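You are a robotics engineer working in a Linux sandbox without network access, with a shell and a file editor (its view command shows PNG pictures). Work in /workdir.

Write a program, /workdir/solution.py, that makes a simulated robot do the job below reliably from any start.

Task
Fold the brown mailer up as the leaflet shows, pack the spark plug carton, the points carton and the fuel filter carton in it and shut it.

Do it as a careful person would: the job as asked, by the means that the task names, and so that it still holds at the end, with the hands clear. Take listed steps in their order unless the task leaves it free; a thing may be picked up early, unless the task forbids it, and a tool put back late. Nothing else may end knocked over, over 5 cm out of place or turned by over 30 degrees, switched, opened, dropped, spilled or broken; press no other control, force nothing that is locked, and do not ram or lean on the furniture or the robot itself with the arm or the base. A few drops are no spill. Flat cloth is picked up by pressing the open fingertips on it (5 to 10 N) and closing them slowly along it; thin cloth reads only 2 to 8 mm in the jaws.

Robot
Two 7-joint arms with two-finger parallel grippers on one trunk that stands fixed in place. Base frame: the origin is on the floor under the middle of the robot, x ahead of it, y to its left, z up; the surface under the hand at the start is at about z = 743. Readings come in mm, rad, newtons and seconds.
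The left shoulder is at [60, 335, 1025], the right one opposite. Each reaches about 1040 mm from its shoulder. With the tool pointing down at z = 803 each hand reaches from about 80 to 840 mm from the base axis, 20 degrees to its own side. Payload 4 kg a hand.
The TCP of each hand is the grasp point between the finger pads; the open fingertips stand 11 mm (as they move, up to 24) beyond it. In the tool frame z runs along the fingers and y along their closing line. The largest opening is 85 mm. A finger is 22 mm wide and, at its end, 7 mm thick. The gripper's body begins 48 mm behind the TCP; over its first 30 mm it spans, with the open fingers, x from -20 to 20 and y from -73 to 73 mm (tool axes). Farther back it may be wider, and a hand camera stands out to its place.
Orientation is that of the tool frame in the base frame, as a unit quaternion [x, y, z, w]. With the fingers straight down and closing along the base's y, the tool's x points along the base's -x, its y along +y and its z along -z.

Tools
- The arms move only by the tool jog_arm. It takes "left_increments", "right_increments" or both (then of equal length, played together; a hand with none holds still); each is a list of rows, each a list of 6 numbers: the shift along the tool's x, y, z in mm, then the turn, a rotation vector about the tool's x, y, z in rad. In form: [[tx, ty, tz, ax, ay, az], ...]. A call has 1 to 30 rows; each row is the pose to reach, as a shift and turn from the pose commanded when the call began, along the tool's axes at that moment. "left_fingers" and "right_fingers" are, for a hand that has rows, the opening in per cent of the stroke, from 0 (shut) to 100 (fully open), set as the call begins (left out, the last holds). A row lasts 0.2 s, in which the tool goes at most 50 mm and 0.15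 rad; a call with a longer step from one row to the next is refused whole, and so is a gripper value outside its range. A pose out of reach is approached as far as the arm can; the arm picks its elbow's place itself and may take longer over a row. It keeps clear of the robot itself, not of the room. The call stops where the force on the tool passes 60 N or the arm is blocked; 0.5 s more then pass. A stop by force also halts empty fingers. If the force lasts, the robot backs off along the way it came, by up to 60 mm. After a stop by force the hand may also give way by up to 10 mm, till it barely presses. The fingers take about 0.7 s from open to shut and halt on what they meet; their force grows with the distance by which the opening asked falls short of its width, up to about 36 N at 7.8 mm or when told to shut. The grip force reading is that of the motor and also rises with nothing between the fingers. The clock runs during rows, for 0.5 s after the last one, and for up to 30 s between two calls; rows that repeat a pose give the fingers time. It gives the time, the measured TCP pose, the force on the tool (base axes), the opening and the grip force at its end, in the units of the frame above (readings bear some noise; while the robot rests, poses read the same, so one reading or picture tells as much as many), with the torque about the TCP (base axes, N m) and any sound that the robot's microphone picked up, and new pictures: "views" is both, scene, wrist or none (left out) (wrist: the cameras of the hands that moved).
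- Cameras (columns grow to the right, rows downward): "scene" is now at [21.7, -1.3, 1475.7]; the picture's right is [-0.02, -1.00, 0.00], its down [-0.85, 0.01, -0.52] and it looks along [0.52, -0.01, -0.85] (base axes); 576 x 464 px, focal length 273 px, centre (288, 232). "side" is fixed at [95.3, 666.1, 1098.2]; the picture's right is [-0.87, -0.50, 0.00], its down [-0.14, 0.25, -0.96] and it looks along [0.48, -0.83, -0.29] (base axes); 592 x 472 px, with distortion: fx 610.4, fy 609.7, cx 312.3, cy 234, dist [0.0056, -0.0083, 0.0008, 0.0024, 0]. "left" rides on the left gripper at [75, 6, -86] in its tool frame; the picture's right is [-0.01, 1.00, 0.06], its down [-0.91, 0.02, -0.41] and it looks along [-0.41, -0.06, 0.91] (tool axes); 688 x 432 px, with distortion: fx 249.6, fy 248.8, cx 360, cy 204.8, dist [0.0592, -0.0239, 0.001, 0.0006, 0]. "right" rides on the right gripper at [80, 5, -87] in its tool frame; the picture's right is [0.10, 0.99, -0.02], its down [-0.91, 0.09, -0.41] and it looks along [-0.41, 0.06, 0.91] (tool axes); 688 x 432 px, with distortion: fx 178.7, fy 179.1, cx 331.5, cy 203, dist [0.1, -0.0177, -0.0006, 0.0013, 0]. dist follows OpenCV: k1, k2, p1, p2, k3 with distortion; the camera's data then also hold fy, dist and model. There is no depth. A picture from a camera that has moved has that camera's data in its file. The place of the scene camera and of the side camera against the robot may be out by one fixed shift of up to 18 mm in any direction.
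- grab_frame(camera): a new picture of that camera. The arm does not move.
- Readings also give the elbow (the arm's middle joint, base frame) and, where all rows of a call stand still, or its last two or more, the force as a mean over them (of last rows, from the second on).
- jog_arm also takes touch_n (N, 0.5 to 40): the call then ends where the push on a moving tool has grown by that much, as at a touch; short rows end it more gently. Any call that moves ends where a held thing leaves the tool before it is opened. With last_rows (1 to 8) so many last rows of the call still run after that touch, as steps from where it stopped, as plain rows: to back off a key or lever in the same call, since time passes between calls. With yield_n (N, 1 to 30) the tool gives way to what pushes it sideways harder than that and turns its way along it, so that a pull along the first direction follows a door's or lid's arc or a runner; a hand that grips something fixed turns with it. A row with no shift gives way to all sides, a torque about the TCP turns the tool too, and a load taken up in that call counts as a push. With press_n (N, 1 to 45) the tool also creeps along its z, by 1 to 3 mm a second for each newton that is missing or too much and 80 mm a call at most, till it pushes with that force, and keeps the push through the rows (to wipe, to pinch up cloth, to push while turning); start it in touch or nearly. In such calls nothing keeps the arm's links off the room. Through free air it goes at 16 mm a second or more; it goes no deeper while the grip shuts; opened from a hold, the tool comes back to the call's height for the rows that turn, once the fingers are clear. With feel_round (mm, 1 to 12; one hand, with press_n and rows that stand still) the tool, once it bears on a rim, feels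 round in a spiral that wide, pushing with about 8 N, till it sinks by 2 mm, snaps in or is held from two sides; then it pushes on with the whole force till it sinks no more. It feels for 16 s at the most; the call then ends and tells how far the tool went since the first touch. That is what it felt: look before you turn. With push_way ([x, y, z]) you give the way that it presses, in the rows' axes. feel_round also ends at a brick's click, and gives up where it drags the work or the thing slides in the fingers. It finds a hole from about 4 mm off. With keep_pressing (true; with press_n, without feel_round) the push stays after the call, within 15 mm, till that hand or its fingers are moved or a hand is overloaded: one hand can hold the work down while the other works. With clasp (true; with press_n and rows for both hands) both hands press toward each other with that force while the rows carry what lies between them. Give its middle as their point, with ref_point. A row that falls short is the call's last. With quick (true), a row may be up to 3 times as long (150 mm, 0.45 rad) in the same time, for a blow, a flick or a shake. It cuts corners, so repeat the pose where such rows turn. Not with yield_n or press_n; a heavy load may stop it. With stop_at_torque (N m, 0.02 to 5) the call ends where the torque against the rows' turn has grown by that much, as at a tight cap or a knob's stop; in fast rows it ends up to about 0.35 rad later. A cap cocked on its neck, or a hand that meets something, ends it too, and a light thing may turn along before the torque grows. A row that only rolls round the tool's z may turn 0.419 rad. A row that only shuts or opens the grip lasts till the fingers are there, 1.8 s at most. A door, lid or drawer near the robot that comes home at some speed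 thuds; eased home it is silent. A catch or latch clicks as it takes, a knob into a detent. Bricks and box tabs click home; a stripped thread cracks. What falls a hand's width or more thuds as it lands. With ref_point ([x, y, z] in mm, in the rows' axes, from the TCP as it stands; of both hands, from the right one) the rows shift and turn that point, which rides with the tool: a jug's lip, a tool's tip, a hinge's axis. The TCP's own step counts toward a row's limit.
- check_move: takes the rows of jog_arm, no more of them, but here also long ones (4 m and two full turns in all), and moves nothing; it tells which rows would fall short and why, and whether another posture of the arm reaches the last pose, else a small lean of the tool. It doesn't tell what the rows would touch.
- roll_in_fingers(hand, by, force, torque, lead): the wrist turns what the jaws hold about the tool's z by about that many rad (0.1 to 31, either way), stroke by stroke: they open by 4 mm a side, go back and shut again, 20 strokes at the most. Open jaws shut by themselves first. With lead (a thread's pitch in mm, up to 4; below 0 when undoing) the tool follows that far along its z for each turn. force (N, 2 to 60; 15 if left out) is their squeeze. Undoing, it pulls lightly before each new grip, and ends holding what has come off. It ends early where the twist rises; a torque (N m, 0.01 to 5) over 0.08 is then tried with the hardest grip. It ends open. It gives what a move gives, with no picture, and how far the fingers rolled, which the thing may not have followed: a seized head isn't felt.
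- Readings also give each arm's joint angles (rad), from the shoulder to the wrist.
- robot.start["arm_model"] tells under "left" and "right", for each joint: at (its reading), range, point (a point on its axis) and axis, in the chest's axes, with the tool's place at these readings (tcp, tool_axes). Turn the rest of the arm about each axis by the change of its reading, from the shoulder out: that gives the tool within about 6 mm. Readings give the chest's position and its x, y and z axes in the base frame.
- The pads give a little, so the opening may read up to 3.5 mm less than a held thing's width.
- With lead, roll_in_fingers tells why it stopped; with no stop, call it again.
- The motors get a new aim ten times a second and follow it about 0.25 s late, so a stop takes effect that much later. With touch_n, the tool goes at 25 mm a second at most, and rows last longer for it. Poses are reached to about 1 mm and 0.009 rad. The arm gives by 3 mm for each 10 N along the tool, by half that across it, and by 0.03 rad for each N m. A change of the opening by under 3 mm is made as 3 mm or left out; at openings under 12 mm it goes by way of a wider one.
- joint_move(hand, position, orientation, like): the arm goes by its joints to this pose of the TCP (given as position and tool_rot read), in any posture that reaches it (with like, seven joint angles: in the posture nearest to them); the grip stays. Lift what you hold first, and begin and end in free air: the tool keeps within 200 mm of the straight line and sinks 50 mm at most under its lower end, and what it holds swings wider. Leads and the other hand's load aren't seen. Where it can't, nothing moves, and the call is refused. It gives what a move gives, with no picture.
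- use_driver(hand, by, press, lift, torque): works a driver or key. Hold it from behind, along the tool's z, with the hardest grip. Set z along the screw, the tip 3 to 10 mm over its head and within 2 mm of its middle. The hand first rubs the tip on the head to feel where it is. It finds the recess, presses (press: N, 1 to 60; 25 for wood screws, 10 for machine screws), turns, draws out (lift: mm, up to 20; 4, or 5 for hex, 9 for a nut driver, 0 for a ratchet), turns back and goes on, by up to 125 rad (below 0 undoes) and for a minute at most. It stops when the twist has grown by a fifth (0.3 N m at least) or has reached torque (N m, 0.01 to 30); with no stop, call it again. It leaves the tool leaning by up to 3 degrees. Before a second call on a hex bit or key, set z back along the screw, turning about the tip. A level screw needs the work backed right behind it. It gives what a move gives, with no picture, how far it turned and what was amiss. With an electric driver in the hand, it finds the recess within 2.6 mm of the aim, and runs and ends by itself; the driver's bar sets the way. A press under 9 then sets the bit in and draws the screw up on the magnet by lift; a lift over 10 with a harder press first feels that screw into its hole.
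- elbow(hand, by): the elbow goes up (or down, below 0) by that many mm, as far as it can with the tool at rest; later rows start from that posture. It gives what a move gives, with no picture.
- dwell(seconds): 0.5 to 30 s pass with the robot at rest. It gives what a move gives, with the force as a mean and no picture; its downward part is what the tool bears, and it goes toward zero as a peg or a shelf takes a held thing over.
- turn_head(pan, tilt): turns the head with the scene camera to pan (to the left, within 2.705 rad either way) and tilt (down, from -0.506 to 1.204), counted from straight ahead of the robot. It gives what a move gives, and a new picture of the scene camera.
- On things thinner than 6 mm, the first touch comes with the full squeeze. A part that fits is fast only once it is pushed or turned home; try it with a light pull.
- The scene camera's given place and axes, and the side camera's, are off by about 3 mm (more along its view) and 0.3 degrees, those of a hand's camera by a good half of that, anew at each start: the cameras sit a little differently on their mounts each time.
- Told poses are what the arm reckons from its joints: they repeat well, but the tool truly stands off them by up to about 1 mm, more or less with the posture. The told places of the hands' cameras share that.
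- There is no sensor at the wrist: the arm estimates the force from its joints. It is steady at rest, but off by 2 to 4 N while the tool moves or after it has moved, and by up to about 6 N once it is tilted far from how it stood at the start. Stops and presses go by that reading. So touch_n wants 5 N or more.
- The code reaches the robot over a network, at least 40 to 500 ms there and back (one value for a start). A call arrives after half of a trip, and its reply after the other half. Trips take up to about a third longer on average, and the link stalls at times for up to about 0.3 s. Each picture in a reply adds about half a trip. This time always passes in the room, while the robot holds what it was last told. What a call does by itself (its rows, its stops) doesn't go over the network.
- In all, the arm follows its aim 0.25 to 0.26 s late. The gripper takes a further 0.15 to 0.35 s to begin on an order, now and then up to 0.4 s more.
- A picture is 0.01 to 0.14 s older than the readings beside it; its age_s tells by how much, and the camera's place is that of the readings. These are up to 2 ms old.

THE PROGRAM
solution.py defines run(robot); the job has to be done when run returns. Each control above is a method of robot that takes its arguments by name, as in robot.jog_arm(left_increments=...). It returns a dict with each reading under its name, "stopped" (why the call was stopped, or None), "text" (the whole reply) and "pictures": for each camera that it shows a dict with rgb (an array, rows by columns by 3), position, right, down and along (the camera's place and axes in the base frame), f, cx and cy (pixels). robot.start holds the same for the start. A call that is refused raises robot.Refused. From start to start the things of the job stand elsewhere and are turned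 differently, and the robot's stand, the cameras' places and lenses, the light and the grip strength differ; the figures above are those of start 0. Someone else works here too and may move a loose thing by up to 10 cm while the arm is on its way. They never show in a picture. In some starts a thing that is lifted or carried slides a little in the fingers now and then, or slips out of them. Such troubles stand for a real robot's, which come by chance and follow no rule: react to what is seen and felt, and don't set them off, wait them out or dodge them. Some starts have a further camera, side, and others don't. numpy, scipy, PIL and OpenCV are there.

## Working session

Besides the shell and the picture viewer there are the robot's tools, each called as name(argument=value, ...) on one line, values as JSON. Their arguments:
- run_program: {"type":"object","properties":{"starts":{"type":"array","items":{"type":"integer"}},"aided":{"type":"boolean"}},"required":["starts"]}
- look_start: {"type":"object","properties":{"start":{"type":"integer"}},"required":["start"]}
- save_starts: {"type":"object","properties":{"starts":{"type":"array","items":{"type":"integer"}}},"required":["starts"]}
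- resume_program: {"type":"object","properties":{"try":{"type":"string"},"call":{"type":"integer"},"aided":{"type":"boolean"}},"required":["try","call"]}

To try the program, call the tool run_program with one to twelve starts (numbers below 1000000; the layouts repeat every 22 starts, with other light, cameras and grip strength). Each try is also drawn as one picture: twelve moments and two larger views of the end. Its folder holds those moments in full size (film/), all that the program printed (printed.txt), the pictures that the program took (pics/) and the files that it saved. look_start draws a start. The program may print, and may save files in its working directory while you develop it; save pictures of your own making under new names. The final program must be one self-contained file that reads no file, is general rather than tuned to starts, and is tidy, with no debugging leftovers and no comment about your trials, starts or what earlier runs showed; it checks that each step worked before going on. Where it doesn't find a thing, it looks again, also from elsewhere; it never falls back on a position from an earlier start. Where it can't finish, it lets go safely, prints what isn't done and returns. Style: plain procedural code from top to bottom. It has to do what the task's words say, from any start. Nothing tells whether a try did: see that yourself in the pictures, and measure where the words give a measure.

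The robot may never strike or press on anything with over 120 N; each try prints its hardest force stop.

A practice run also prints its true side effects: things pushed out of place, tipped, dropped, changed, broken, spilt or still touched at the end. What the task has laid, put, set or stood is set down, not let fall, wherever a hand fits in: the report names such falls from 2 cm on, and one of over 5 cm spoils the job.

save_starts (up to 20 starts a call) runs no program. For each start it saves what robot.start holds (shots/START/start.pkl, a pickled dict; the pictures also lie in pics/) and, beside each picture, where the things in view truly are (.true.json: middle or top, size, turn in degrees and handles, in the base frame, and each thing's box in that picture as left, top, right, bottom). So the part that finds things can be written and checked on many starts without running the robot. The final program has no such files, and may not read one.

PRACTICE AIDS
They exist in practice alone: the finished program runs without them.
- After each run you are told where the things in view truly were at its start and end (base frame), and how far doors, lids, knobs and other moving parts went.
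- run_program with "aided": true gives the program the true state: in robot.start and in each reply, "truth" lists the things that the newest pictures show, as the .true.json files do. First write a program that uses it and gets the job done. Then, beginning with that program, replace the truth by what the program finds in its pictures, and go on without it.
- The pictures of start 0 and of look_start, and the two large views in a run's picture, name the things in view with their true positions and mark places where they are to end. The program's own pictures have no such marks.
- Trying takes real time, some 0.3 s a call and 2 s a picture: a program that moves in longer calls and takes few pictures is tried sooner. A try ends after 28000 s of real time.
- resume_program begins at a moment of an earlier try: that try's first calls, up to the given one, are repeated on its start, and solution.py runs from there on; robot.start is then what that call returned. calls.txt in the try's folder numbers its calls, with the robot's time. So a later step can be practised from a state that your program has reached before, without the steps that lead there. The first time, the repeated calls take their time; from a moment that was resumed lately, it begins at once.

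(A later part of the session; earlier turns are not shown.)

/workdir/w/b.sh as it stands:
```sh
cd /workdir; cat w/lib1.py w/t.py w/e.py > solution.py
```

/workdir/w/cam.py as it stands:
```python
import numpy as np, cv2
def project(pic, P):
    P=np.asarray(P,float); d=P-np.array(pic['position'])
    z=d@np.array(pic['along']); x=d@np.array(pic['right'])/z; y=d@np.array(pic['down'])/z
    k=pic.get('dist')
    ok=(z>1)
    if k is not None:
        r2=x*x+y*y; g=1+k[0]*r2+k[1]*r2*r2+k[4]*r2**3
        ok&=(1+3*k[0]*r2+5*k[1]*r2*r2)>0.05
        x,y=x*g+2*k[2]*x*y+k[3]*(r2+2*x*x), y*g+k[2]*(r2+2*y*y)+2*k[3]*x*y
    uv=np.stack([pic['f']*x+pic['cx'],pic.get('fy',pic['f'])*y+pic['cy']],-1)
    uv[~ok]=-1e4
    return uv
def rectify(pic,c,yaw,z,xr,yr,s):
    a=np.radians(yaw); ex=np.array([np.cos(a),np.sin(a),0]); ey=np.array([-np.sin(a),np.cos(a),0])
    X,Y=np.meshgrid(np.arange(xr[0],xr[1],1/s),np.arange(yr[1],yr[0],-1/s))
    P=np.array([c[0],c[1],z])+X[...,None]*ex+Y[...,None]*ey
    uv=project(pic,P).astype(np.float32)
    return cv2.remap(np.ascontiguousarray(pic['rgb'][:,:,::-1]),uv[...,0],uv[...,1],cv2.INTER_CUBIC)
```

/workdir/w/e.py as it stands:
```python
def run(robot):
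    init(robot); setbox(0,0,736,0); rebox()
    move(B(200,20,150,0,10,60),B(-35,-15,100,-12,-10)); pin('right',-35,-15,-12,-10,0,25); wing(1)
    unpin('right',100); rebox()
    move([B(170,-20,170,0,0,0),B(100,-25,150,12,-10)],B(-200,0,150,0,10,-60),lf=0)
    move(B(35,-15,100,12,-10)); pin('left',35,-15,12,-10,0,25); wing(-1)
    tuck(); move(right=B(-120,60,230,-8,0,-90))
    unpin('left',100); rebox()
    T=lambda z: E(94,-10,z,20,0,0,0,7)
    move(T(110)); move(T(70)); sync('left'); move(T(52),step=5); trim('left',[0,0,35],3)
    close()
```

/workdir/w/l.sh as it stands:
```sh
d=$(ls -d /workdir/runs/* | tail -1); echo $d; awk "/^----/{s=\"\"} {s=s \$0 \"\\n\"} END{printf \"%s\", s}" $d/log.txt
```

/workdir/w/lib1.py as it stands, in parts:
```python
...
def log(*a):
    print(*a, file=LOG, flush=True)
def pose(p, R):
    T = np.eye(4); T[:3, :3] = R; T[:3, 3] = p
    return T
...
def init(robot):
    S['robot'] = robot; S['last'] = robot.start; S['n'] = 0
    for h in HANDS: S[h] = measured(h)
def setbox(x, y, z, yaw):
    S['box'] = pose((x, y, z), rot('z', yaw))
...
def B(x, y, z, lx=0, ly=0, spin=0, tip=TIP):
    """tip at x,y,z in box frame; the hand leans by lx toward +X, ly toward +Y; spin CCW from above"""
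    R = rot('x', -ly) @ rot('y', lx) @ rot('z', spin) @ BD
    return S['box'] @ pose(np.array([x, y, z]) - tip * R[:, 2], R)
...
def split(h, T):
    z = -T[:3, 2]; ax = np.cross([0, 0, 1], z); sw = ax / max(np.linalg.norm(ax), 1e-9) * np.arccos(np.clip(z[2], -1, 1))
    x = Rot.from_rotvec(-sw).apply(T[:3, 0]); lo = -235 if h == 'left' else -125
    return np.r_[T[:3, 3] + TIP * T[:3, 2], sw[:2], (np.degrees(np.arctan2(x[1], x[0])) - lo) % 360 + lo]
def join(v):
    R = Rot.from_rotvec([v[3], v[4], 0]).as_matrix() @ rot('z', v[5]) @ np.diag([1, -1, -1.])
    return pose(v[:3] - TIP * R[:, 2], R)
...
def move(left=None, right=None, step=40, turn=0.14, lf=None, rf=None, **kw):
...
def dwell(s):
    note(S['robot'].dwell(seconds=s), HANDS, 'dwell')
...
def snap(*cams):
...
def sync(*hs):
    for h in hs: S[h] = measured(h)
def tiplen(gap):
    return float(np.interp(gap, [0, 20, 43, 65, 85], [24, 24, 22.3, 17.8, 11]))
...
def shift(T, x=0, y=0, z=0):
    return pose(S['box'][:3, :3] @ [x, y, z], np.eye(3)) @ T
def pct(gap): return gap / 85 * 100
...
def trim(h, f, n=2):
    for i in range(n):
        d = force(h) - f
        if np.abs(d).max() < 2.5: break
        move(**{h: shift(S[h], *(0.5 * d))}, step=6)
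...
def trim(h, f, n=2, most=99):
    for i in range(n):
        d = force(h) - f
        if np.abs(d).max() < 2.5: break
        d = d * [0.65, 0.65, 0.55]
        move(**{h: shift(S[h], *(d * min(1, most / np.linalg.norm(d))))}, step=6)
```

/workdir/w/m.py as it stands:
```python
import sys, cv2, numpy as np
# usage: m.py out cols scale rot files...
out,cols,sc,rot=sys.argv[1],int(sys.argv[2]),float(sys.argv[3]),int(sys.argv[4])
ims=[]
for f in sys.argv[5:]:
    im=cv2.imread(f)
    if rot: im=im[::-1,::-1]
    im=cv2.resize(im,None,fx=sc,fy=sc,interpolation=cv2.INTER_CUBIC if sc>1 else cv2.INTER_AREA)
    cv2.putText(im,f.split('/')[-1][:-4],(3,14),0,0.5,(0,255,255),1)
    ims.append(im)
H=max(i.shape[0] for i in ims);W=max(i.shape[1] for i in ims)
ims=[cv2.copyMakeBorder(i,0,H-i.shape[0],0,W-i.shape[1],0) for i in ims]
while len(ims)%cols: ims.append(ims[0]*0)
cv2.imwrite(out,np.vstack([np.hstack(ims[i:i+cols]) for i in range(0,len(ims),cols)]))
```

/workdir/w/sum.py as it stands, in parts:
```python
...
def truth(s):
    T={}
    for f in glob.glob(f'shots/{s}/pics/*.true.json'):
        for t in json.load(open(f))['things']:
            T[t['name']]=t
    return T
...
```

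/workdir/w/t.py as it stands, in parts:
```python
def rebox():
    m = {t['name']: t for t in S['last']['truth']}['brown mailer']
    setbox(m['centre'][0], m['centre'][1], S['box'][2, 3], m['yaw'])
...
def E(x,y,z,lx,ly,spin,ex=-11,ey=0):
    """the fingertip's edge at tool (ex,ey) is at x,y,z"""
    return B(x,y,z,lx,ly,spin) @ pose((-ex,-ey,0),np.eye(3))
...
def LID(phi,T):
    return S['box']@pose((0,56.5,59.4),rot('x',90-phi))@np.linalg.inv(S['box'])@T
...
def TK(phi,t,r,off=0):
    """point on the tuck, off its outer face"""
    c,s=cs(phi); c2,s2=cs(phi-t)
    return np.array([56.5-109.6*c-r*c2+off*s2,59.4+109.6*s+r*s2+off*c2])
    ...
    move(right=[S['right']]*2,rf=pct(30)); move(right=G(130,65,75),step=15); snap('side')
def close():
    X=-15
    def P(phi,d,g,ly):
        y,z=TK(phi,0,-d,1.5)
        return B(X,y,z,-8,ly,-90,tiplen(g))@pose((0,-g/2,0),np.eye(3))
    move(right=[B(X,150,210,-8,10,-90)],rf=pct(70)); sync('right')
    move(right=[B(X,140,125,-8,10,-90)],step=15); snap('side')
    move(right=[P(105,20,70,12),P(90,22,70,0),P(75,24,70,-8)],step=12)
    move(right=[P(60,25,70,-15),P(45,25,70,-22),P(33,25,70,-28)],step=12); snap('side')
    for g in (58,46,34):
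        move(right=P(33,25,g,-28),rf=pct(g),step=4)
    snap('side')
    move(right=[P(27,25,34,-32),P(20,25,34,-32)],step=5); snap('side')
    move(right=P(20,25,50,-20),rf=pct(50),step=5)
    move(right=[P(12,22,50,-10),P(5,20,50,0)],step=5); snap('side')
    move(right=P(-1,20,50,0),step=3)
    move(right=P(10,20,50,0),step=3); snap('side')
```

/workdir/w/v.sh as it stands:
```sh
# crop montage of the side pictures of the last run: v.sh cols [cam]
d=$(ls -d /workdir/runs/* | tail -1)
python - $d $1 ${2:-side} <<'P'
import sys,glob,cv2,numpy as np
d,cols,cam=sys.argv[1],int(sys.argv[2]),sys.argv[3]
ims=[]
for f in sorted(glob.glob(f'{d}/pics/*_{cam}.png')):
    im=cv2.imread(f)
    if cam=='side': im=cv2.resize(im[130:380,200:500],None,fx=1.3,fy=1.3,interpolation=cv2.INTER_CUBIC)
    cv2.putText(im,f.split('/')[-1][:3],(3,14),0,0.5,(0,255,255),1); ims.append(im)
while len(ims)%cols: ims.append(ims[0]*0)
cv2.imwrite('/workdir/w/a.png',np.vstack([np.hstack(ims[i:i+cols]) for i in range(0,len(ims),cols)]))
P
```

View /workdir/w/a.png

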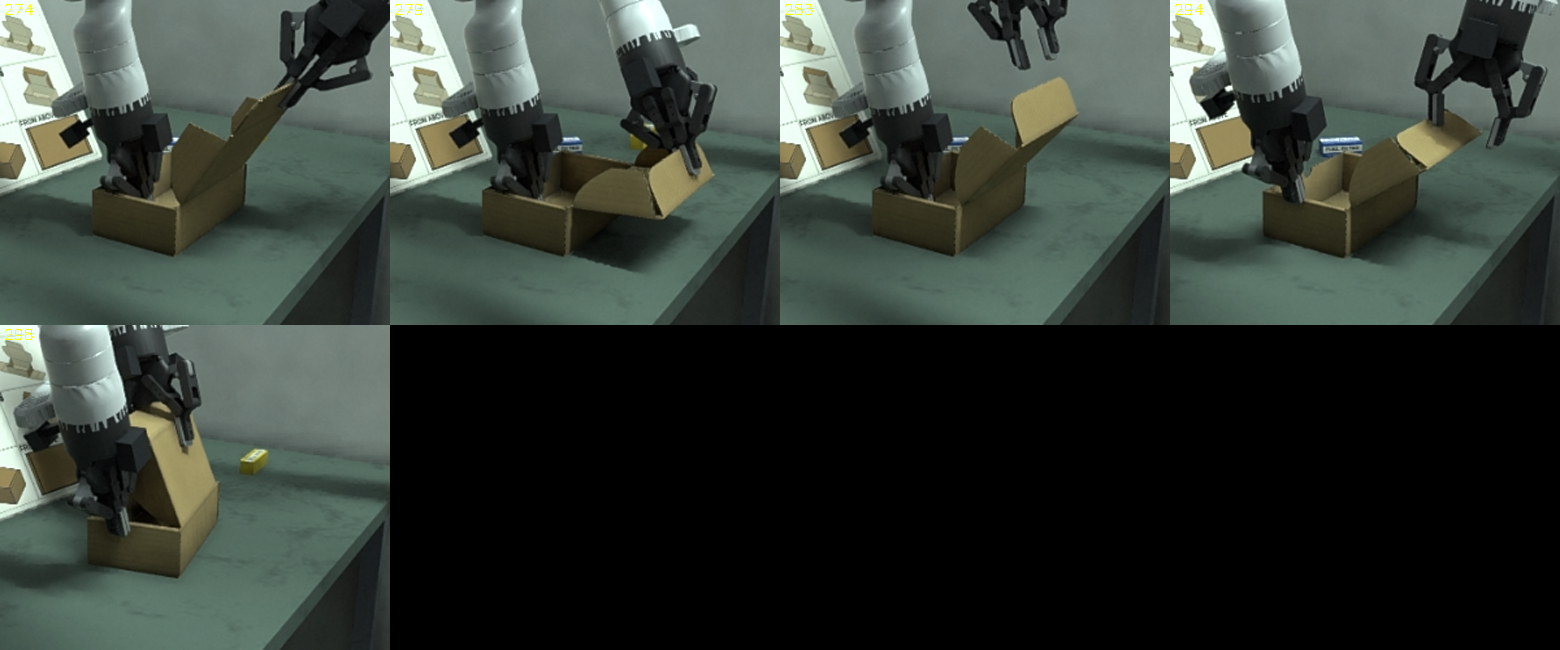

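```bash
cd /workdir
python - <<'P'
s=open('w/t.py').read()
s=s[:s.index('def close():')]+'''def close():
    X=-15
    T=lambda z: E(93.5,-10,z+2.3,20,0,90)
    move(T(110)); move(T(70)); sync('left'); move(T(52),step=5); trim('left',[0,0,32],3)
    def P(phi,d,g,ly):
        y,z=TK(phi,0,-d,1.5)
        return B(X,y,z,-8,ly,-90,tiplen(g))@pose((0,-g/2,0),np.eye(3))
    def V(phi,t,d=40,r=29):
        v=TK(phi,t,r,1.5)-TK(phi,0,-d,1.5); g=np.hypot(*v)
        return P(phi,d,g,np.degrees(np.arctan2(v[1],-v[0]))),g
    K=lambda phi: B(X,*(TK(phi,0,0)+[13,-20]),-8,10,-90)
    move(right=[B(-60,170,230,-8,10,-90),K(160)],rf=0); sync('right')
    move(right=[K(a) for a in (145,130,115,100,90)]+[shift(P(a,d,0,10),y=7) for a,d in ((75,26),(60,32),(45,38),(33,40))],step=12); snap('side')
    for g in (20,40,58):
        move(right=P(33,40,g,15),rf=pct(g),step=4)
    snap('side')
    for t in (70,95,114):
        Q,g=V(33,t); move(right=Q,rf=pct(g),step=4,turn=0.08)
    snap('side')
    move(right=[V(28,114)[0],V(21,112)[0]],step=5); snap('side')
    move(right=P(21,40,54,-10),rf=pct(54),step=4)
    move(right=[P(12,40,54,0),P(5,40,54,5)],step=5); snap('side')
    move(right=P(5,40,20,8),rf=pct(20),step=4); move(right=P(5,30,0,5),rf=0,step=4)
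    move(right=P(2,12,0,0),step=4)
    move(right=P(-5,12,0,0),step=3); dwell(2)
    move(right=P(20,12,0,0),step=3); dwell(5); snap('side')
    move(T(70),step=6); move(T(110)); snap('scene')
'''
open('w/t.py','w').write(s)
open('w/e.py','w').write('''def run(robot):
    init(robot); setbox(0,0,736,0); rebox()
    close()
''')
P
sh w/b.sh
```

```text
(no output)
```

resume_program(try="053_start4", call=239, aided=true)

```text
start 4: the program ran to its end; ended at 501 s after 33 calls; force stops 0; side effects: none; picture: runs/054_start4/film.png
truly, at the start (base frame, mm): brown mailer middle [565.0, 68.0, 737.0], turned 99.0 degrees; spark plug carton middle [593.0, -357.0, 748.0], turned 99.0 degrees; brown mailer inside top [561.0, 67.0, 739.0], turned 99.0 degrees; points carton middle [671.0, 442.0, 748.0], turned 66.0 degrees; fuel filter carton middle [680.0, -217.0, 748.0], turned -134.0 degrees; brown mailer right wall top middle [540.0, 225.0, 737.0], turned to 0.0 degrees (shut 90.0, open 0.0); brown mailer right inner wall middle [535.0, 257.0, 737.0], turned to 0.0 degrees (shut 90.0, open 0.0); brown mailer right back ear middle [463.0, 173.0, 737.0], turned to 0.0 degrees (shut 90.0, open 0.0); brown mailer right outer wall middle [545.0, 193.0, 737.0], turned to -0.0 degrees (shut 90.0, open 0.0); brown mailer left inner wall middle [595.0, -122.0, 737.0], turned to 0.0 degrees (shut 90.0, open 0.0); brown mailer right lid wing middle [380.0, 148.0, 737.0], turned to 0.0 degrees (shut 90.0, open 0.0); brown mailer right front ear middle [629.0, 199.0, 737.0], turned to -0.0 degrees (shut 90.0, open 0.0); brown mailer left wall top middle [590.0, -90.0, 737.0], turned to 0.0 degrees (shut 90.0, open 0.0); brown mailer back wall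 middle [480.0, 54.0, 737.0], turned to -0.0 degrees (shut 90.0, open 0.0); brown mailer left outer wall middle [585.0, -58.0, 737.0], turned to -0.0 degrees (shut 90.0, open 0.0); brown mailer lid middle [397.0, 41.0, 737.0], turned to -0.0 degrees (shut 90.0, open 0.0)
truly, at the end (base frame, mm): brown mailer middle [522.0, 31.0, 737.0], turned 92.0 degrees; spark plug carton middle [593.0, -357.0, 748.0], turned 99.0 degrees; brown mailer inside top [518.0, 31.0, 739.0], turned 92.0 degrees; points carton middle [671.0, 442.0, 748.0], turned 66.0 degrees; fuel filter carton middle [680.0, -217.0, 748.0], turned -134.0 degrees; brown mailer lid middle [522.0, 31.0, 793.0], turned to 91.3 degrees (shut 90.0, open 0.0); brown mailer right wall top middle [519.0, 126.0, 795.0], turned to 93.4 degrees (shut 90.0, open 0.0); brown mailer front wall middle [579.0, 33.0, 766.0], turned to 89.3 degrees (shut 90.0, open 0.0); brown mailer tuck flap middle [576.0, 32.0, 765.0], turned to 88.2 degrees (shut 90.0, open 0.0); brown mailer right lid wing middle [519.0, 114.0, 772.0], turned to 99.3 degrees (shut 90.0, open 0.0); brown mailer right outer wall middle [519.0, 129.0, 767.0], turned to 89.5 degrees (shut 90.0, open 0.0); brown mailer left wall top middle [525.0, -64.0, 795.0], turned to 92.8 degrees (shut 90.0, open 0.0); brown mailer right inner wall middle [519.0, 122.0, 766.0], turned to 85.8 degrees (shut 90.0, open 0.0); brown mailer left lid wing middle [524.0, -53.0, 772.0], turned to 98.4 degrees (shut 90.0, open 0.0); brown mailer left front ear middle [557.0, -63.0, 765.0], turned to 89.5 degrees (shut 90.0, open 0.0); brown mailer left inner wall middle [525.0, -61.0, 766.0], turned to 86.5 degrees (shut 90.0, open 0.0)
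truly, parts that move: brown mailer right wall top turns from 90 (shut) to 0 (open) degrees: 0 at the start, 0 to 93.4 on the way, 93.4 at the end; brown mailer right inner wall turns from 90 (shut) to 0 (open) degrees: 0 at the start, 0 to 87.5 on the way, 85.8 at the end; brown mailer right back ear turns from 90 (shut) to 0 (open) degrees: 0 at the start, 0 to 90 on the way, 89.5 at the end; brown mailer right outer wall turns from 90 (shut) to 0 (open) degrees: -0 at the start, -0 to 90.4 on the way, 89.5 at the end; brown mailer left inner wall turns from 90 (shut) to 0 (open) degrees: 0 at the start, 0 to 89.2 on the way, 86.5 at the end; brown mailer right lid wing turns from 90 (shut) to 0 (open) degrees: 0 at the start, -0.5 to 172 on the way, 99.3 at the end; brown mailer right front ear turns from 90 (shut) to 0 (open) degrees: -0 at the start, -0 to 90 on the way, 89.5 at the end; brown mailer left wall top turns from 90 (shut) to 0 (open) degrees: 0 at the start, 0 to 93 on the way, 92.8 at the end
```

```bash
cd /workdir && sh w/l.sh && sh w/v.sh 3
```

```text
/workdir/runs/054_start4
1  l(104,-10,109) F(0,-2,1)  [522,31,737 y92 t0] back=90 front=90 Lwing=99 lid=-40 Rbe=90 Rfe=90 Rinner=86 Rwing=99 Router=90 Rtop=93 tuck=64
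2  l(104,-10,69) F(1,-2,1)  
3  l(103,-10,58) F(1,2,13)  
4  l(102,-10,58) F(2,6,31)  Router=90
5  l(103,-10,57) F(0,0,29)  Router=90
6  l(103,-10,57) F(0,1,32)  
7  r(-16,173,77) F(1,2,1)  
8  r(-14,6,99) F(2,0,5)  back=91 Ltop=93 lid=53
    9 side 
10  r(-15,-11,102) F(1,3,2) g20  lid=60
11  r(-14,-21,103) F(2,2,2) g40  lid=63
12  r(-14,-29,101) F(1,4,1) g58  [523,31,737 y92 t0] lid=55
    13 side 
14  r(-15,-31,95) F(0,1,2) g58  lid=57 tuck=69
15  r(-15,-27,94) F(0,-1,4) g50  tuck=92
16  r(-15,-23,94) F(1,-3,4) g42  [522,31,737 y92 t0] lid=59 tuck=108
    17 side 
18  r(-15,-28,77) F(-2,-3,3) g42  lid=71
    19 side 
20  r(-14,-33,77) F(1,0,1) g54  tuck=101
21  r(-14,-40,65) F(1,0,4) g54  lid=86 tuck=94
    22 side 
23  r(-15,-22,67) F(2,1,1) g20  lid=87 tuck=92
24  r(-15,-23,67) F(1,2,1)  
25  r(-15,-41,64) F(0,3,3)  
26  r(-15,-41,58) F(-2,4,11)  lid=91 tuck=88
27 dwell l(103,-10,57) F(0,1,32) r(-15,-41,58) F(-3,4,11)  
28  r(-15,-34,93) F(0,1,0)  
29 dwell l(104,-11,57) F(0,1,32) r(-15,-34,93) F(0,1,0)  
    30 side 
31  l(104,-10,69) F(1,0,0)  
32  l(104,-10,109) F(0,-2,0)  
    33 scene 
```

View /workdir/w/a.png

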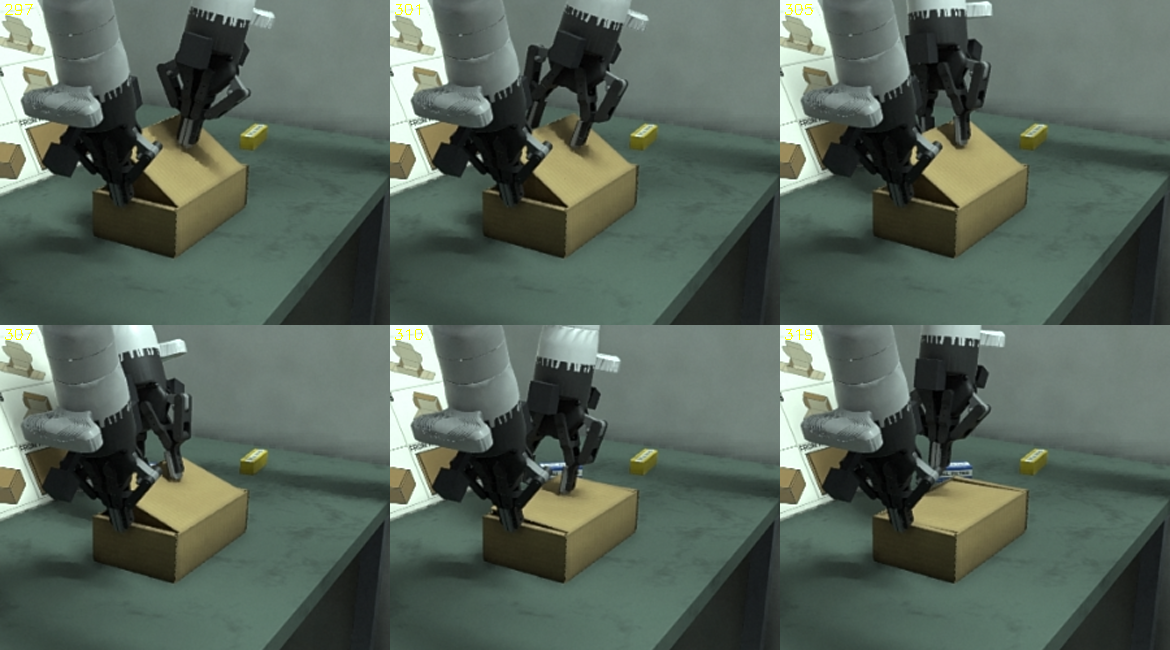

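```bash
cd /workdir
cp w/t.py w/t_ok.py; python w/m.py w/a.png 4 0.8 0 $(for s in 0 1 2 3 5 6 7 8 9 10 11 12; do echo shots/$s/pics/000_scene.png; done)
```

```text
(no output)
```

View /workdir/w/a.png

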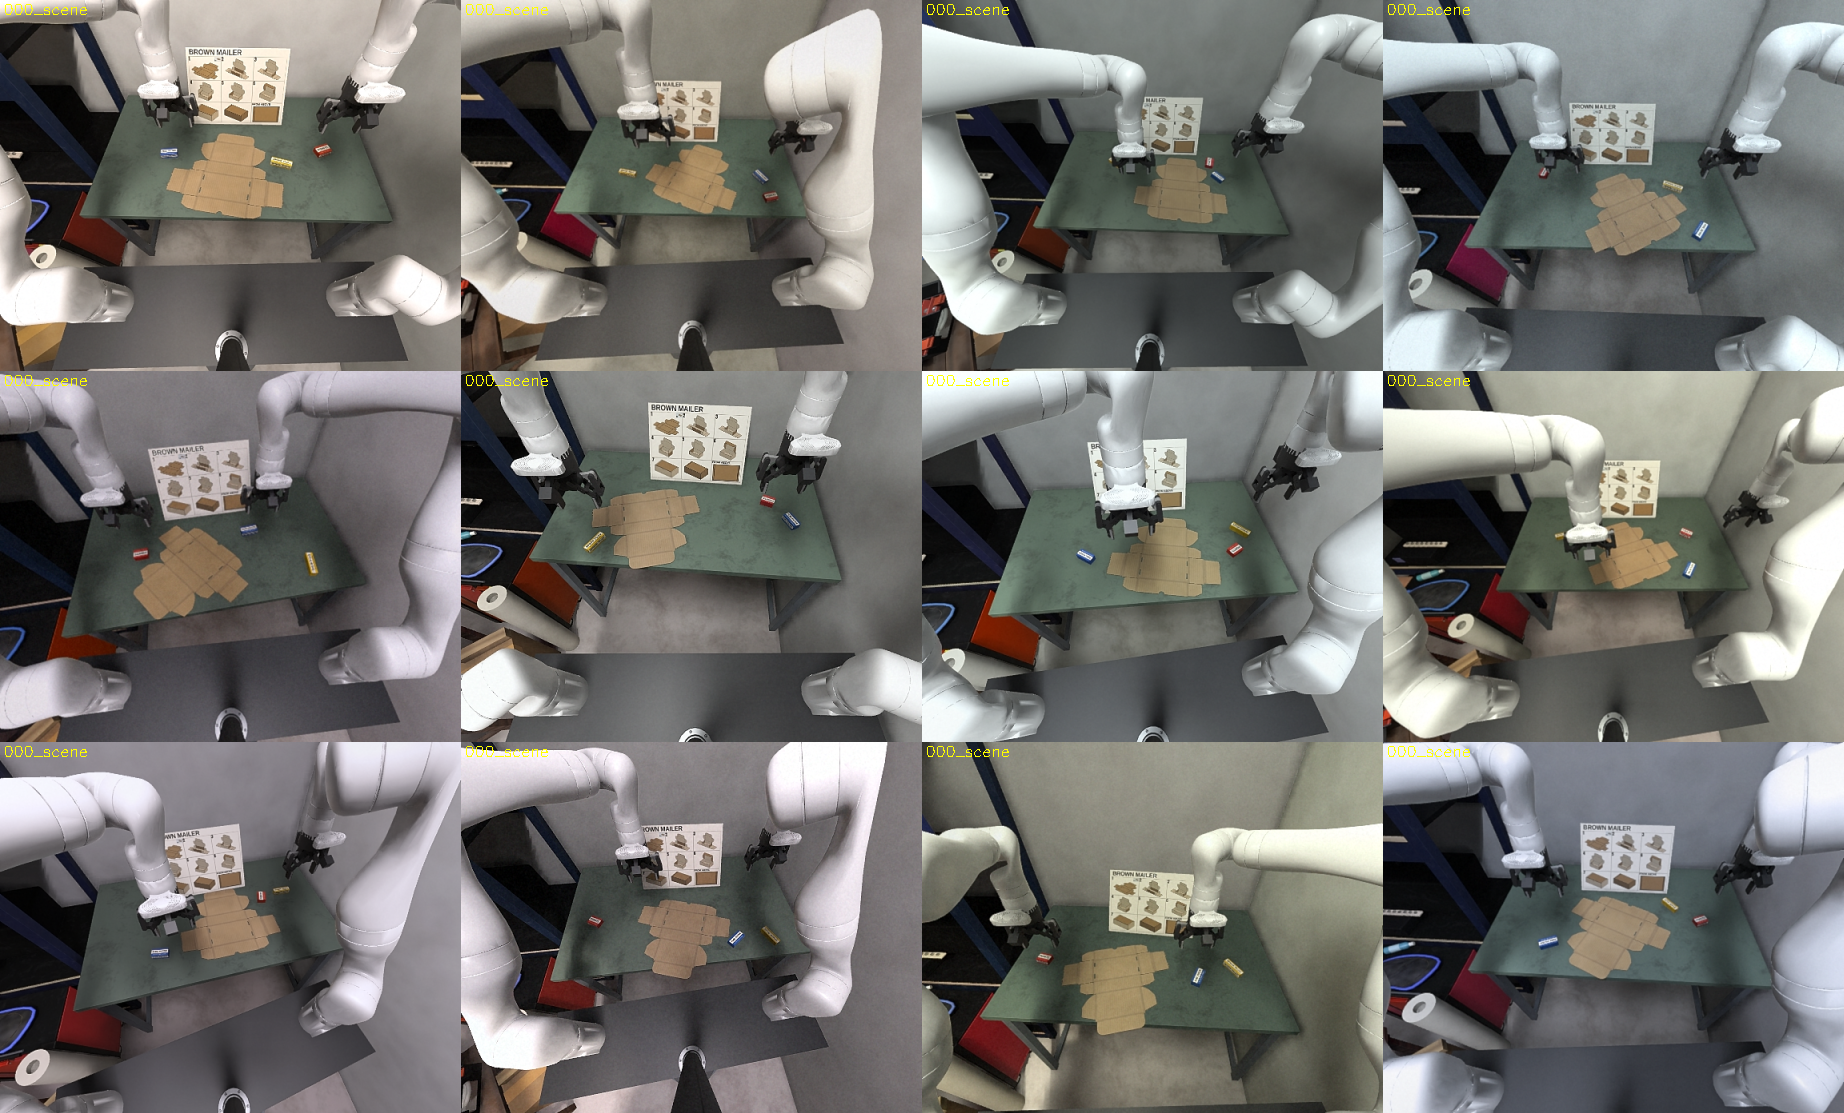

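```bash
cd /workdir && cat w/ik.py w/sum.py && python - <<'P'
import pickle,numpy as np,sys
sys.path.insert(0,'w')
from scipy.spatial.transform import Rotation as Rot
import json,glob
for s in range(26):
    r=pickle.load(open(f'shots/{s}/start.pkl','rb'))
    T={}
    for f in glob.glob(f'shots/{s}/pics/*.true.json'):
        d=json.load(open(f)); T.update({t['name']:t for t in (d if isinstance(d,list) else d['things'])})
    m=T['brown mailer']
    o=f"{s:2d} box {m['centre'][0]:.0f},{m['centre'][1]:.0f},y{m['yaw']:.0f}"
    for h in ('left','right'):
        R=Rot.from_quat(r[h+'_tool_rot']).as_matrix()
        o+=f" | {','.join(str(int(v)) for v in r[h+'_position'])} el{r[h+'_elbow'][0]:.0f},{r[h+'_elbow'][1]:.0f} j "+','.join(f'{v:.1f}' for v in np.array(r[h+'_joint angles'])[[0,1,2,6]])
    print(o)
print([j['range'] for j in r['arm_model']['right']['joints']] if 'joints' in r['arm_model']['right'] else r['arm_model']['right'].keys())
P
```

```text
import pickle, numpy as np
from scipy.spatial.transform import Rotation as Rot
from scipy.optimize import least_squares
M=pickle.load(open('/workdir/shots/0/start.pkl','rb'))['arm_model']
def fk(h,q):
    m=M[h]; R=np.eye(3); t=np.zeros(3); pts=[];axs=[]
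    for i in range(7):
        p=np.array(m['point'][i]); a=np.array(m['axis'][i]); a/=np.linalg.norm(a)
        pts.append(R@p+t+[0,0,1025]); axs.append(R@a)
        Q=Rot.from_rotvec(a*(q[i]-m['at'][i])).as_matrix()
        t=t+R@(p-Q@p); R=R@Q
    T=np.eye(4); T[:3,:3]=R@np.array(m['tool_axes']).T; T[:3,3]=R@np.array(m['tcp'])+t+[0,0,1025]
    return T,np.array(pts),np.array(axs)
def simple(h,T):
    """j4, and least |j6| over elbow swivel (elbow high or outward)"""
    w=T[:3,3]-309.5*T[:3,2]; s=np.array([60,335 if h=='left' else -335,1025.]); d=np.linalg.norm(w-s)
    if d>734: return None
    j4=np.pi-np.arccos(np.clip((421**2+314**2-d*d)/(2*421*314),-1,1))
    u=(w-s)/d; a=(421**2-314**2+d*d)/(2*d); r=np.sqrt(421**2-a*a)
    up=np.array([0,0,1.])-u*u[2]; up/=np.linalg.norm(up); v=np.cross(up,u)*(1 if h=='left' else -1)
    out=[]
    for sw in np.radians([0,30,60]):
        e=s+a*u+r*(np.cos(sw)*up+np.sin(sw)*v); f=(w-e)/314
        out.append(np.arccos(f@T[:3,2]))
    return j4,min(out)
if __name__=='__main__':
    for x,y in ((400,40),(435,40),(560,0),(560,-60),(620,40),(730,136),(800,40),(826,40)):
        print(x,y)
        for lx in (0,25,45):
            s=''
            for ly in (-45,-30,-15,0,15,30,45):
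                R=Rot.from_euler('y',ly,degrees=True).as_matrix()@Rot.from_euler('x',-lx,degrees=True).as_matrix()@np.diag([-1,1,-1.])
                T=np.eye(4);T[:3,:3]=R;T[:3,3]=np.array([x,y,755])-20*R[:,2]
                r=simple('left',T)
                s+=f' {ly}:'+('far      ' if r is None else f'{r[0]:.2f}/{r[1]:.2f}')+('!' if r is None or r[0]>2.5 or r[1]>2 else ' ')
            print('   lx',lx,s)
import pickle, json, glob, numpy as np, cv2
def truth(s):
    T={}
    for f in glob.glob(f'shots/{s}/pics/*.true.json'):
        for t in json.load(open(f))['things']:
            T[t['name']]=t
    return T
if __name__=='__main__':
    ims=[]
    for s in range(40):
        T=truth(s)
        d=pickle.load(open(f'shots/{s}/start.pkl','rb'))
        print(s,list(d['pictures']),[ (p['rgb'].shape[:2],p['f']) for p in d['pictures'].values()])
        for n,t in T.items():
            if 'size' in t: print('   ',n,t.get('centre',t.get('top')),t['size'],t['yaw'])
        ims.append(cv2.resize(d['pictures']['scene']['rgb'][:,:,::-1],(576,464))[30:330,60:516])
    T=truth(0)
    for n,t in T.items(): print(t)
    cv2.imwrite('w/a.png',np.vstack([np.hstack(ims[i*4:i*4+4]) for i in range(6)]))
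 0 box 449,13,y-101 | 520,156,1004 el285,354 j -0.1,0.6,-0.7,2.5 | 451,-302,1040 el173,-435 j -0.7,0.4,-1.1,2.7
 1 box 513,-11,y-116 | 447,104,1075 el201,296 j 0.3,0.4,-0.4,2.5 | 482,-360,990 el248,-161 j 0.8,0.6,1.4,-2.4
 2 box 489,-146,y-98 | 457,52,986 el245,262 j 0.4,0.5,-0.4,2.4 | 476,-342,1049 el212,-513 j -0.8,0.6,-1.4,2.6
 3 box 504,-95,y-61 | 514,174,1015 el271,363 j -0.1,0.5,-0.8,2.5 | 454,-297,1063 el186,-457 j -0.7,0.5,-1.2,2.6
 4 box 565,68,y99 | 491,232,993 el240,395 j -0.3,0.5,-0.8,2.6 | 576,-291,971 el315,-458 j -0.4,0.8,-1.0,2.6
 5 box 497,75,y42 | 482,249,990 el213,365 j -0.2,0.4,-0.5,2.8 | 520,-158,978 el289,-352 j -0.1,0.6,-0.7,2.5
 6 box 727,198,y101 | 460,288,1046 el215,484 j -0.7,0.6,-1.4,2.5 | 495,-224,1060 el251,-422 j -0.4,0.5,-1.1,2.5
 7 box 473,-117,y-104 | 376,-6,1081 el171,230 j 0.8,0.4,-0.1,2.3 | 468,-417,1067 el206,-247 j 0.6,0.4,1.2,-2.5
 8 box 538,-173,y-74 | 376,16,1027 el198,263 j 0.5,0.4,-0.4,2.2 | 505,-557,970 el279,-365 j -0.1,0.5,0.6,-2.4
 9 box 501,-200,y-97 | 376,9,1034 el167,232 j 0.8,0.4,-0.0,2.3 | 450,-436,1035 el202,-256 j 0.5,0.4,1.1,-2.5
10 box 495,-49,y70 | 536,87,993 el300,284 j 0.2,0.6,-0.5,2.5 | 516,-354,1002 el252,-196 j 0.6,0.6,1.2,-2.6
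11 box 636,143,y100 | 528,338,1002 el238,251 j 0.5,0.5,0.7,-2.8 | 522,-149,992 el288,-344 j -0.0,0.6,-0.7,2.5
12 box 652,-52,y60 | 513,177,1040 el263,363 j -0.1,0.5,-0.8,2.5 | 514,-384,1035 el249,-221 j 0.6,0.5,1.1,-2.6
13 box 541,-2,y-162 | 515,171,1038 el270,363 j -0.1,0.5,-0.8,2.5 | 481,-253,1034 el259,-476 j -0.6,0.6,-1.4,2.4
14 box 575,-9,y-53 | 507,193,1033 el261,382 j -0.2,0.5,-0.9,2.5 | 474,-266,1037 el250,-486 j -0.6,0.6,-1.4,2.4
15 box 455,42,y-131 | 478,259,1056 el187,364 j -0.2,0.3,-0.5,2.8 | 486,-240,1028 el215,-380 j -0.3,0.4,-0.7,2.7
16 box 431,-1,y-74 | 521,153,975 el288,343 j -0.0,0.6,-0.7,2.5 | 516,-317,967 el258,-472 j -0.6,0.6,-1.0,2.6
17 box 545,-29,y130 | 432,155,1081 el179,338 j -0.0,0.3,-0.6,2.5 | 459,-289,1057 el188,-443 j -0.7,0.4,-1.1,2.6
18 box 440,31,y-104 | 503,203,1013 el271,405 j -0.3,0.6,-1.0,2.4 | 512,-182,1028 el261,-364 j -0.1,0.5,-0.7,2.5
19 box 625,1,y88 | 518,162,981 el289,359 j -0.1,0.6,-0.8,2.5 | 490,-234,1052 el224,-396 j -0.3,0.4,-0.9,2.6
20 box 448,4,y-97 | 509,188,1018 el268,383 j -0.2,0.5,-0.9,2.5 | 549,-319,992 el285,-483 j -0.6,0.7,-1.1,2.6
21 box 534,87,y159 | 492,228,1026 el232,392 j -0.3,0.5,-0.8,2.6 | 489,-234,983 el246,-403 j -0.3,0.5,-0.8,2.6
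22 box 449,13,y-101 | 448,101,1083 el206,300 j 0.2,0.4,-0.4,2.5 | 490,-232,994 el240,-396 j -0.3,0.5,-0.8,2.6
23 box 513,-11,y-116 | 526,134,1016 el286,330 j 0.0,0.6,-0.7,2.5 | 499,-378,1032 el237,-212 j 0.6,0.5,1.2,-2.6
24 box 489,-146,y-98 | 534,97,1001 el299,297 j 0.2,0.6,-0.5,2.5 | 500,-382,993 el251,-209 j 0.6,0.6,1.2,-2.5
25 box 504,-95,y-61 | 445,114,1074 el203,311 j 0.2,0.4,-0.5,2.5 | 441,-317,1066 el162,-456 j -0.8,0.4,-1.2,2.7
dict_keys(['at', 'range', 'point', 'axis', 'slides', 'tcp', 'tool_axes'])
```

```bash
cd /workdir && cat > w/c1.py <<'P'
import pickle,numpy as np,sys,cv2
sys.path.insert(0,'w')
from sum import truth
from cam import project,rectify
def chroma(rgb):
    a=np.log(cv2.GaussianBlur(rgb.astype(np.float32),(0,0),0.8)+4)
    return np.dstack([a[...,0]-a[...,1],a[...,2]-a[...,1],a[...,1]])
def samp(C,pic,P):
    uv=project(pic,P).round().astype(int); ok=(uv[:,0]>=0)&(uv[:,1]>=0)&(uv[:,0]<C.shape[1])&(uv[:,1]<C.shape[0])
    return C[uv[ok,1],uv[ok,0]]
out={}
for s in range(40):
    r=pickle.load(open(f'shots/{s}/start.pkl','rb')); T=truth(s); m=T['brown mailer']; z=m['foot_top_z'][0]
    for cam in ('scene','left','right'):
        pic=r['pictures'][cam]; C=chroma(pic['rgb'])
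        X,Y=np.meshgrid(np.arange(470,720,5),np.arange(-420,420,5)); v=samp(C,pic,np.c_[X.ravel(),Y.ravel(),np.full(X.size,z)])
        v=v[v[:,2]>np.log(35)]
        t=np.median(v[v[:,0]<np.percentile(v[:,0],50)],0)
        for i in range(3): t=np.median(v[np.linalg.norm(v[:,:2]-t[:2],axis=1)<0.1],0)
        out.setdefault(cam+' table',[]).append(t)
        a=np.radians(m['yaw']); X,Y=np.meshgrid(np.arange(-80,80,5),np.arange(-100,250,5)); X=X.ravel();Y=Y.ravel()
        v=samp(C,pic,np.c_[m['centre'][0]+X*np.cos(a)-Y*np.sin(a),m['centre'][1]+X*np.sin(a)+Y*np.cos(a),np.full(X.size,z+3)])
        if cam=='scene':
            out.setdefault(cam+' card',[]).append(np.median(v,0)-t)
            w=C[(C[...,2]>np.log(140))&(pic['rgb'].max(-1)<245)]; out.setdefault('white',[]).append(np.median(w,0)-t)
            for n in ('spark plug carton','points carton','fuel filter carton'):
                if n not in T: continue
                uv=project(pic,np.array([T[n]['centre']]))[0].astype(int); p=C[uv[1]-8:uv[1]+8,uv[0]-12:uv[0]+12].reshape(-1,3)-t
                k={'s':-p[:,1],'p':p[:,0],'f':p[:,1]}[n[0]]; out.setdefault(n,[]).append(np.median(p[np.argsort(-k)[:30]],0))
np.set_printoptions(precision=2,suppress=True)
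for k,v in out.items(): print(k,*[np.percentile(np.array(v)[:,i],[0,10,50,90,100]) for i in range(3)])
P
python w/c1.py; python w/m.py w/a.png 3 0.8 0 $(for s in 0 3 5 8 10 11; do echo shots/$s/pics/000_right.png; done)
```

```text
scene table [-0.2  -0.18 -0.12 -0.07 -0.  ] [-0.25 -0.21 -0.13 -0.05 -0.01] [4.29 4.38 4.53 4.68 4.75]
scene card [0.25 0.26 0.29 0.32 0.32] [-0.28 -0.22 -0.17 -0.11 -0.09] [0.16 0.26 0.41 0.58 0.62]
white [0.11 0.11 0.14 0.15 0.19] [0.04 0.06 0.09 0.14 0.16] [0.35 0.42 0.6  0.82 0.96]
spark plug carton [0.21 0.24 0.28 0.34 0.38] [-1.82 -1.37 -0.63 -0.41 -0.21] [-0.61 -0.21  0.12  0.51  0.65]
points carton [0.67 0.83 1.09 1.32 1.47] [-0.48 -0.28 -0.07  0.12  0.32] [-1.42 -1.13 -0.87 -0.36 -0.07]
fuel filter carton [-0.67 -0.42 -0.2  -0.06 -0.01] [0.36 0.41 0.51 0.73 0.75] [-0.84 -0.68 -0.28  0.08  0.2 ]
left table [-0.25 -0.19 -0.12 -0.05 -0.04] [-0.23 -0.2  -0.13 -0.03  0.  ] [4.26 4.42 4.55 4.75 4.88]
right table [-0.25 -0.17 -0.11 -0.05  0.19] [-0.37 -0.2  -0.11 -0.04 -0.02] [4.13 4.37 4.58 4.81 4.99]
```

View /workdir/w/a.png

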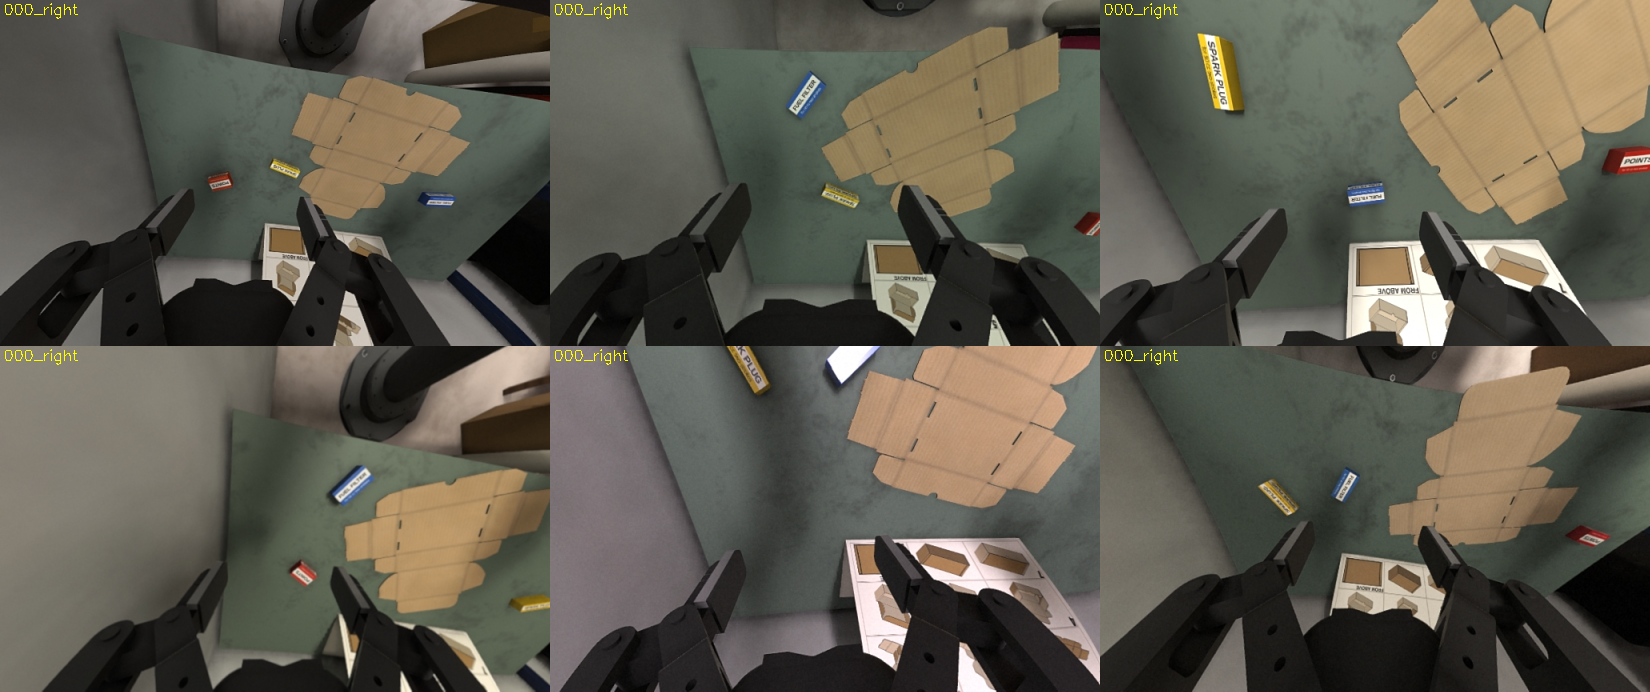

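```bash
cd /workdir && cat > w/c2.py <<'P'
exec(open('w/c1.py').read().split('out={}')[0])
ims=[]; G={}
for s in range(22):
    r=pickle.load(open(f'shots/{s}/start.pkl','rb')); T=truth(s); m=T['brown mailer']; z=m['foot_top_z'][0]
    X,Y=np.meshgrid(np.arange(100,1250,4),np.arange(-850,850,4),indexing='ij'); P=np.dstack([X,Y,np.full(X.shape,z)])
    U=0
    for cam in ('scene','left','right'):
        pic=r['pictures'][cam]; C=chroma(pic['rgb']); uv=project(pic,P).astype(np.float32)
        R=cv2.remap(cv2.GaussianBlur(C,(0,0),1.0),uv[...,0],uv[...,1],cv2.INTER_LINEAR)
        v=R[(X>470)&(X<760)&(abs(Y)<480)&(R[...,2]>np.log(35))]
        t=np.median(v[v[:,0]<np.percentile(v[:,0],25)],0)
        for i in range(3): t=np.median(v[np.linalg.norm(v[:,:2]-t[:2],axis=1)<0.1],0)
        M=(np.linalg.norm(R[...,:2]-t[:2],axis=-1)<0.075)&(abs(R[...,2]-t[2]+0.1)<0.6)
        U=U|cv2.morphologyEx(M.astype(np.uint8),cv2.MORPH_OPEN,np.ones((7,7),np.uint8))
    n,L,st,_=cv2.connectedComponentsWithStats(U)
    keep=np.isin(L,[i for i in range(1,n) if st[i,4]>2500])
    (cx,cy),(w,h),a=cv2.minAreaRect(P[keep][:,:2].astype(np.float32))
    if w>h: w,h,a=h,w,a+90
    a=(a+90)%180-90; c,sn=np.cos(np.radians(a)),np.sin(np.radians(a))
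    o=np.array([cx-w/2*c,cy-w/2*sn]); G[s]=(o,a,w,h)
    rel=lambda p: f"{(p[0]-o[0])*c+(p[1]-o[1])*sn:.0f},{-(p[0]-o[0])*sn+(p[1]-o[1])*c:.0f}"
    wall=o[1]-h/2/c+(150-o[0])*sn/c
    print(s,f'front mid {o[0]:.0f},{o[1]:.0f} a{a:.0f} {w:.0f}x{h:.0f} right edge line at x=150: {wall:.0f} | box',rel(m['centre']),int(m['yaw']-a),'|',*[rel(T[k]['centre']) for k in ('spark plug carton','points carton','fuel filter carton') if k in T])
    ims.append((U*90+keep*160).astype(np.uint8)[::-1,::-1])
pickle.dump(G,open('w/tables.pkl','wb'))
ims+=[ims[0]*0]*2
cv2.imwrite('w/a.png',cv2.resize(np.vstack([np.hstack(ims[i:i+6]) for i in range(0,24,6)]),None,fx=0.5,fy=0.5))
P
python w/c2.py
```

```text
0 front mid 317,-21 a-2 703x1139 right edge line at x=150: -585 | box 131,39 -98 | 243,-185 312,-367 286,278
1 front mid 359,37 a-3 688x1128 right edge line at x=150: -516 | box 156,-40 -112 | 215,269 91,-411 205,-387
2 front mid 319,-33 a-3 699x1140 right edge line at x=150: -596 | box 175,-106 -95 | 392,244 411,-280 311,-309
3 front mid 373,28 a1 707x1141 right edge line at x=150: -545 | box 130,-125 -61 | 309,-297 390,332 75,-368
4 front mid 311,41 a3 703x1144 right edge line at x=150: -542 | box 255,13 95 | 258,-413 383,380 353,-279
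5 front mid 273,-13 a4 691x1138 right edge line at x=150: -592 | box 230,71 37 | 125,-367 289,311 342,-158
6 front mid 436,40 a-5 706x1137 right edge line at x=150: -508 | box 278,181 105 | 92,340 360,-329 252,-410
7 front mid 329,-37 a-3 693x1134 right edge line at x=150: -595 | box 148,-71 -100 | 312,-429 205,-374 218,238
8 front mid 386,-97 a-6 702x1136 right edge line at x=150: -642 | box 159,-59 -67 | 324,310 339,-354 99,-309
9 front mid 308,-123 a-7 701x1143 right edge line at x=150: -680 | box 200,-55 -90 | 385,-373 365,-256 160,254
10 front mid 272,-31 a-3 697x1145 right edge line at x=150: -598 | box 224,-8 72 | 93,-391 257,415 94,-232
11 front mid 375,50 a-4 693x1135 right edge line at x=150: -503 | box 254,112 104 | 263,-383 278,432 210,-232
12 front mid 379,-28 a-5 698x1140 right edge line at x=150: -581 | box 274,-0 64 | 377,-230 287,-352 137,278
13 front mid 360,17 a-1 694x1143 right edge line at x=150: -551 | box 181,-15 -160 | 318,-365 135,-368 223,335
14 front mid 354,-53 a-2 687x1127 right edge line at x=150: -611 | box 219,51 -51 | 90,-181 232,351 291,-279
15 front mid 283,110 a4 708x1140 right edge line at x=150: -470 | box 168,-79 -134 | 129,-387 262,314 298,-408
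16 front mid 279,-12 a-4 687x1132 right edge line at x=150: -571 | box 151,21 -70 | 172,-281 280,339 277,-303
17 front mid 372,36 a0 696x1148 right edge line at x=150: -538 | box 173,-65 130 | 357,-308 128,-374 284,248
18 front mid 323,16 a2 699x1143 right edge line at x=150: -563 | box 118,11 -106 | 339,-326 93,411 338,-235
19 front mid 435,86 a5 695x1134 right edge line at x=150: -511 | box 181,-103 82 | 225,326 416,-348 129,-394
20 front mid 298,-16 a1 689x1136 right edge line at x=150: -588 | box 150,17 -98 | 368,-166 329,194 267,-234
21 front mid 327,71 a2 686x1125 right edge line at x=150: -499 | box 207,7 156 | 218,298 360,-428 120,-394
```

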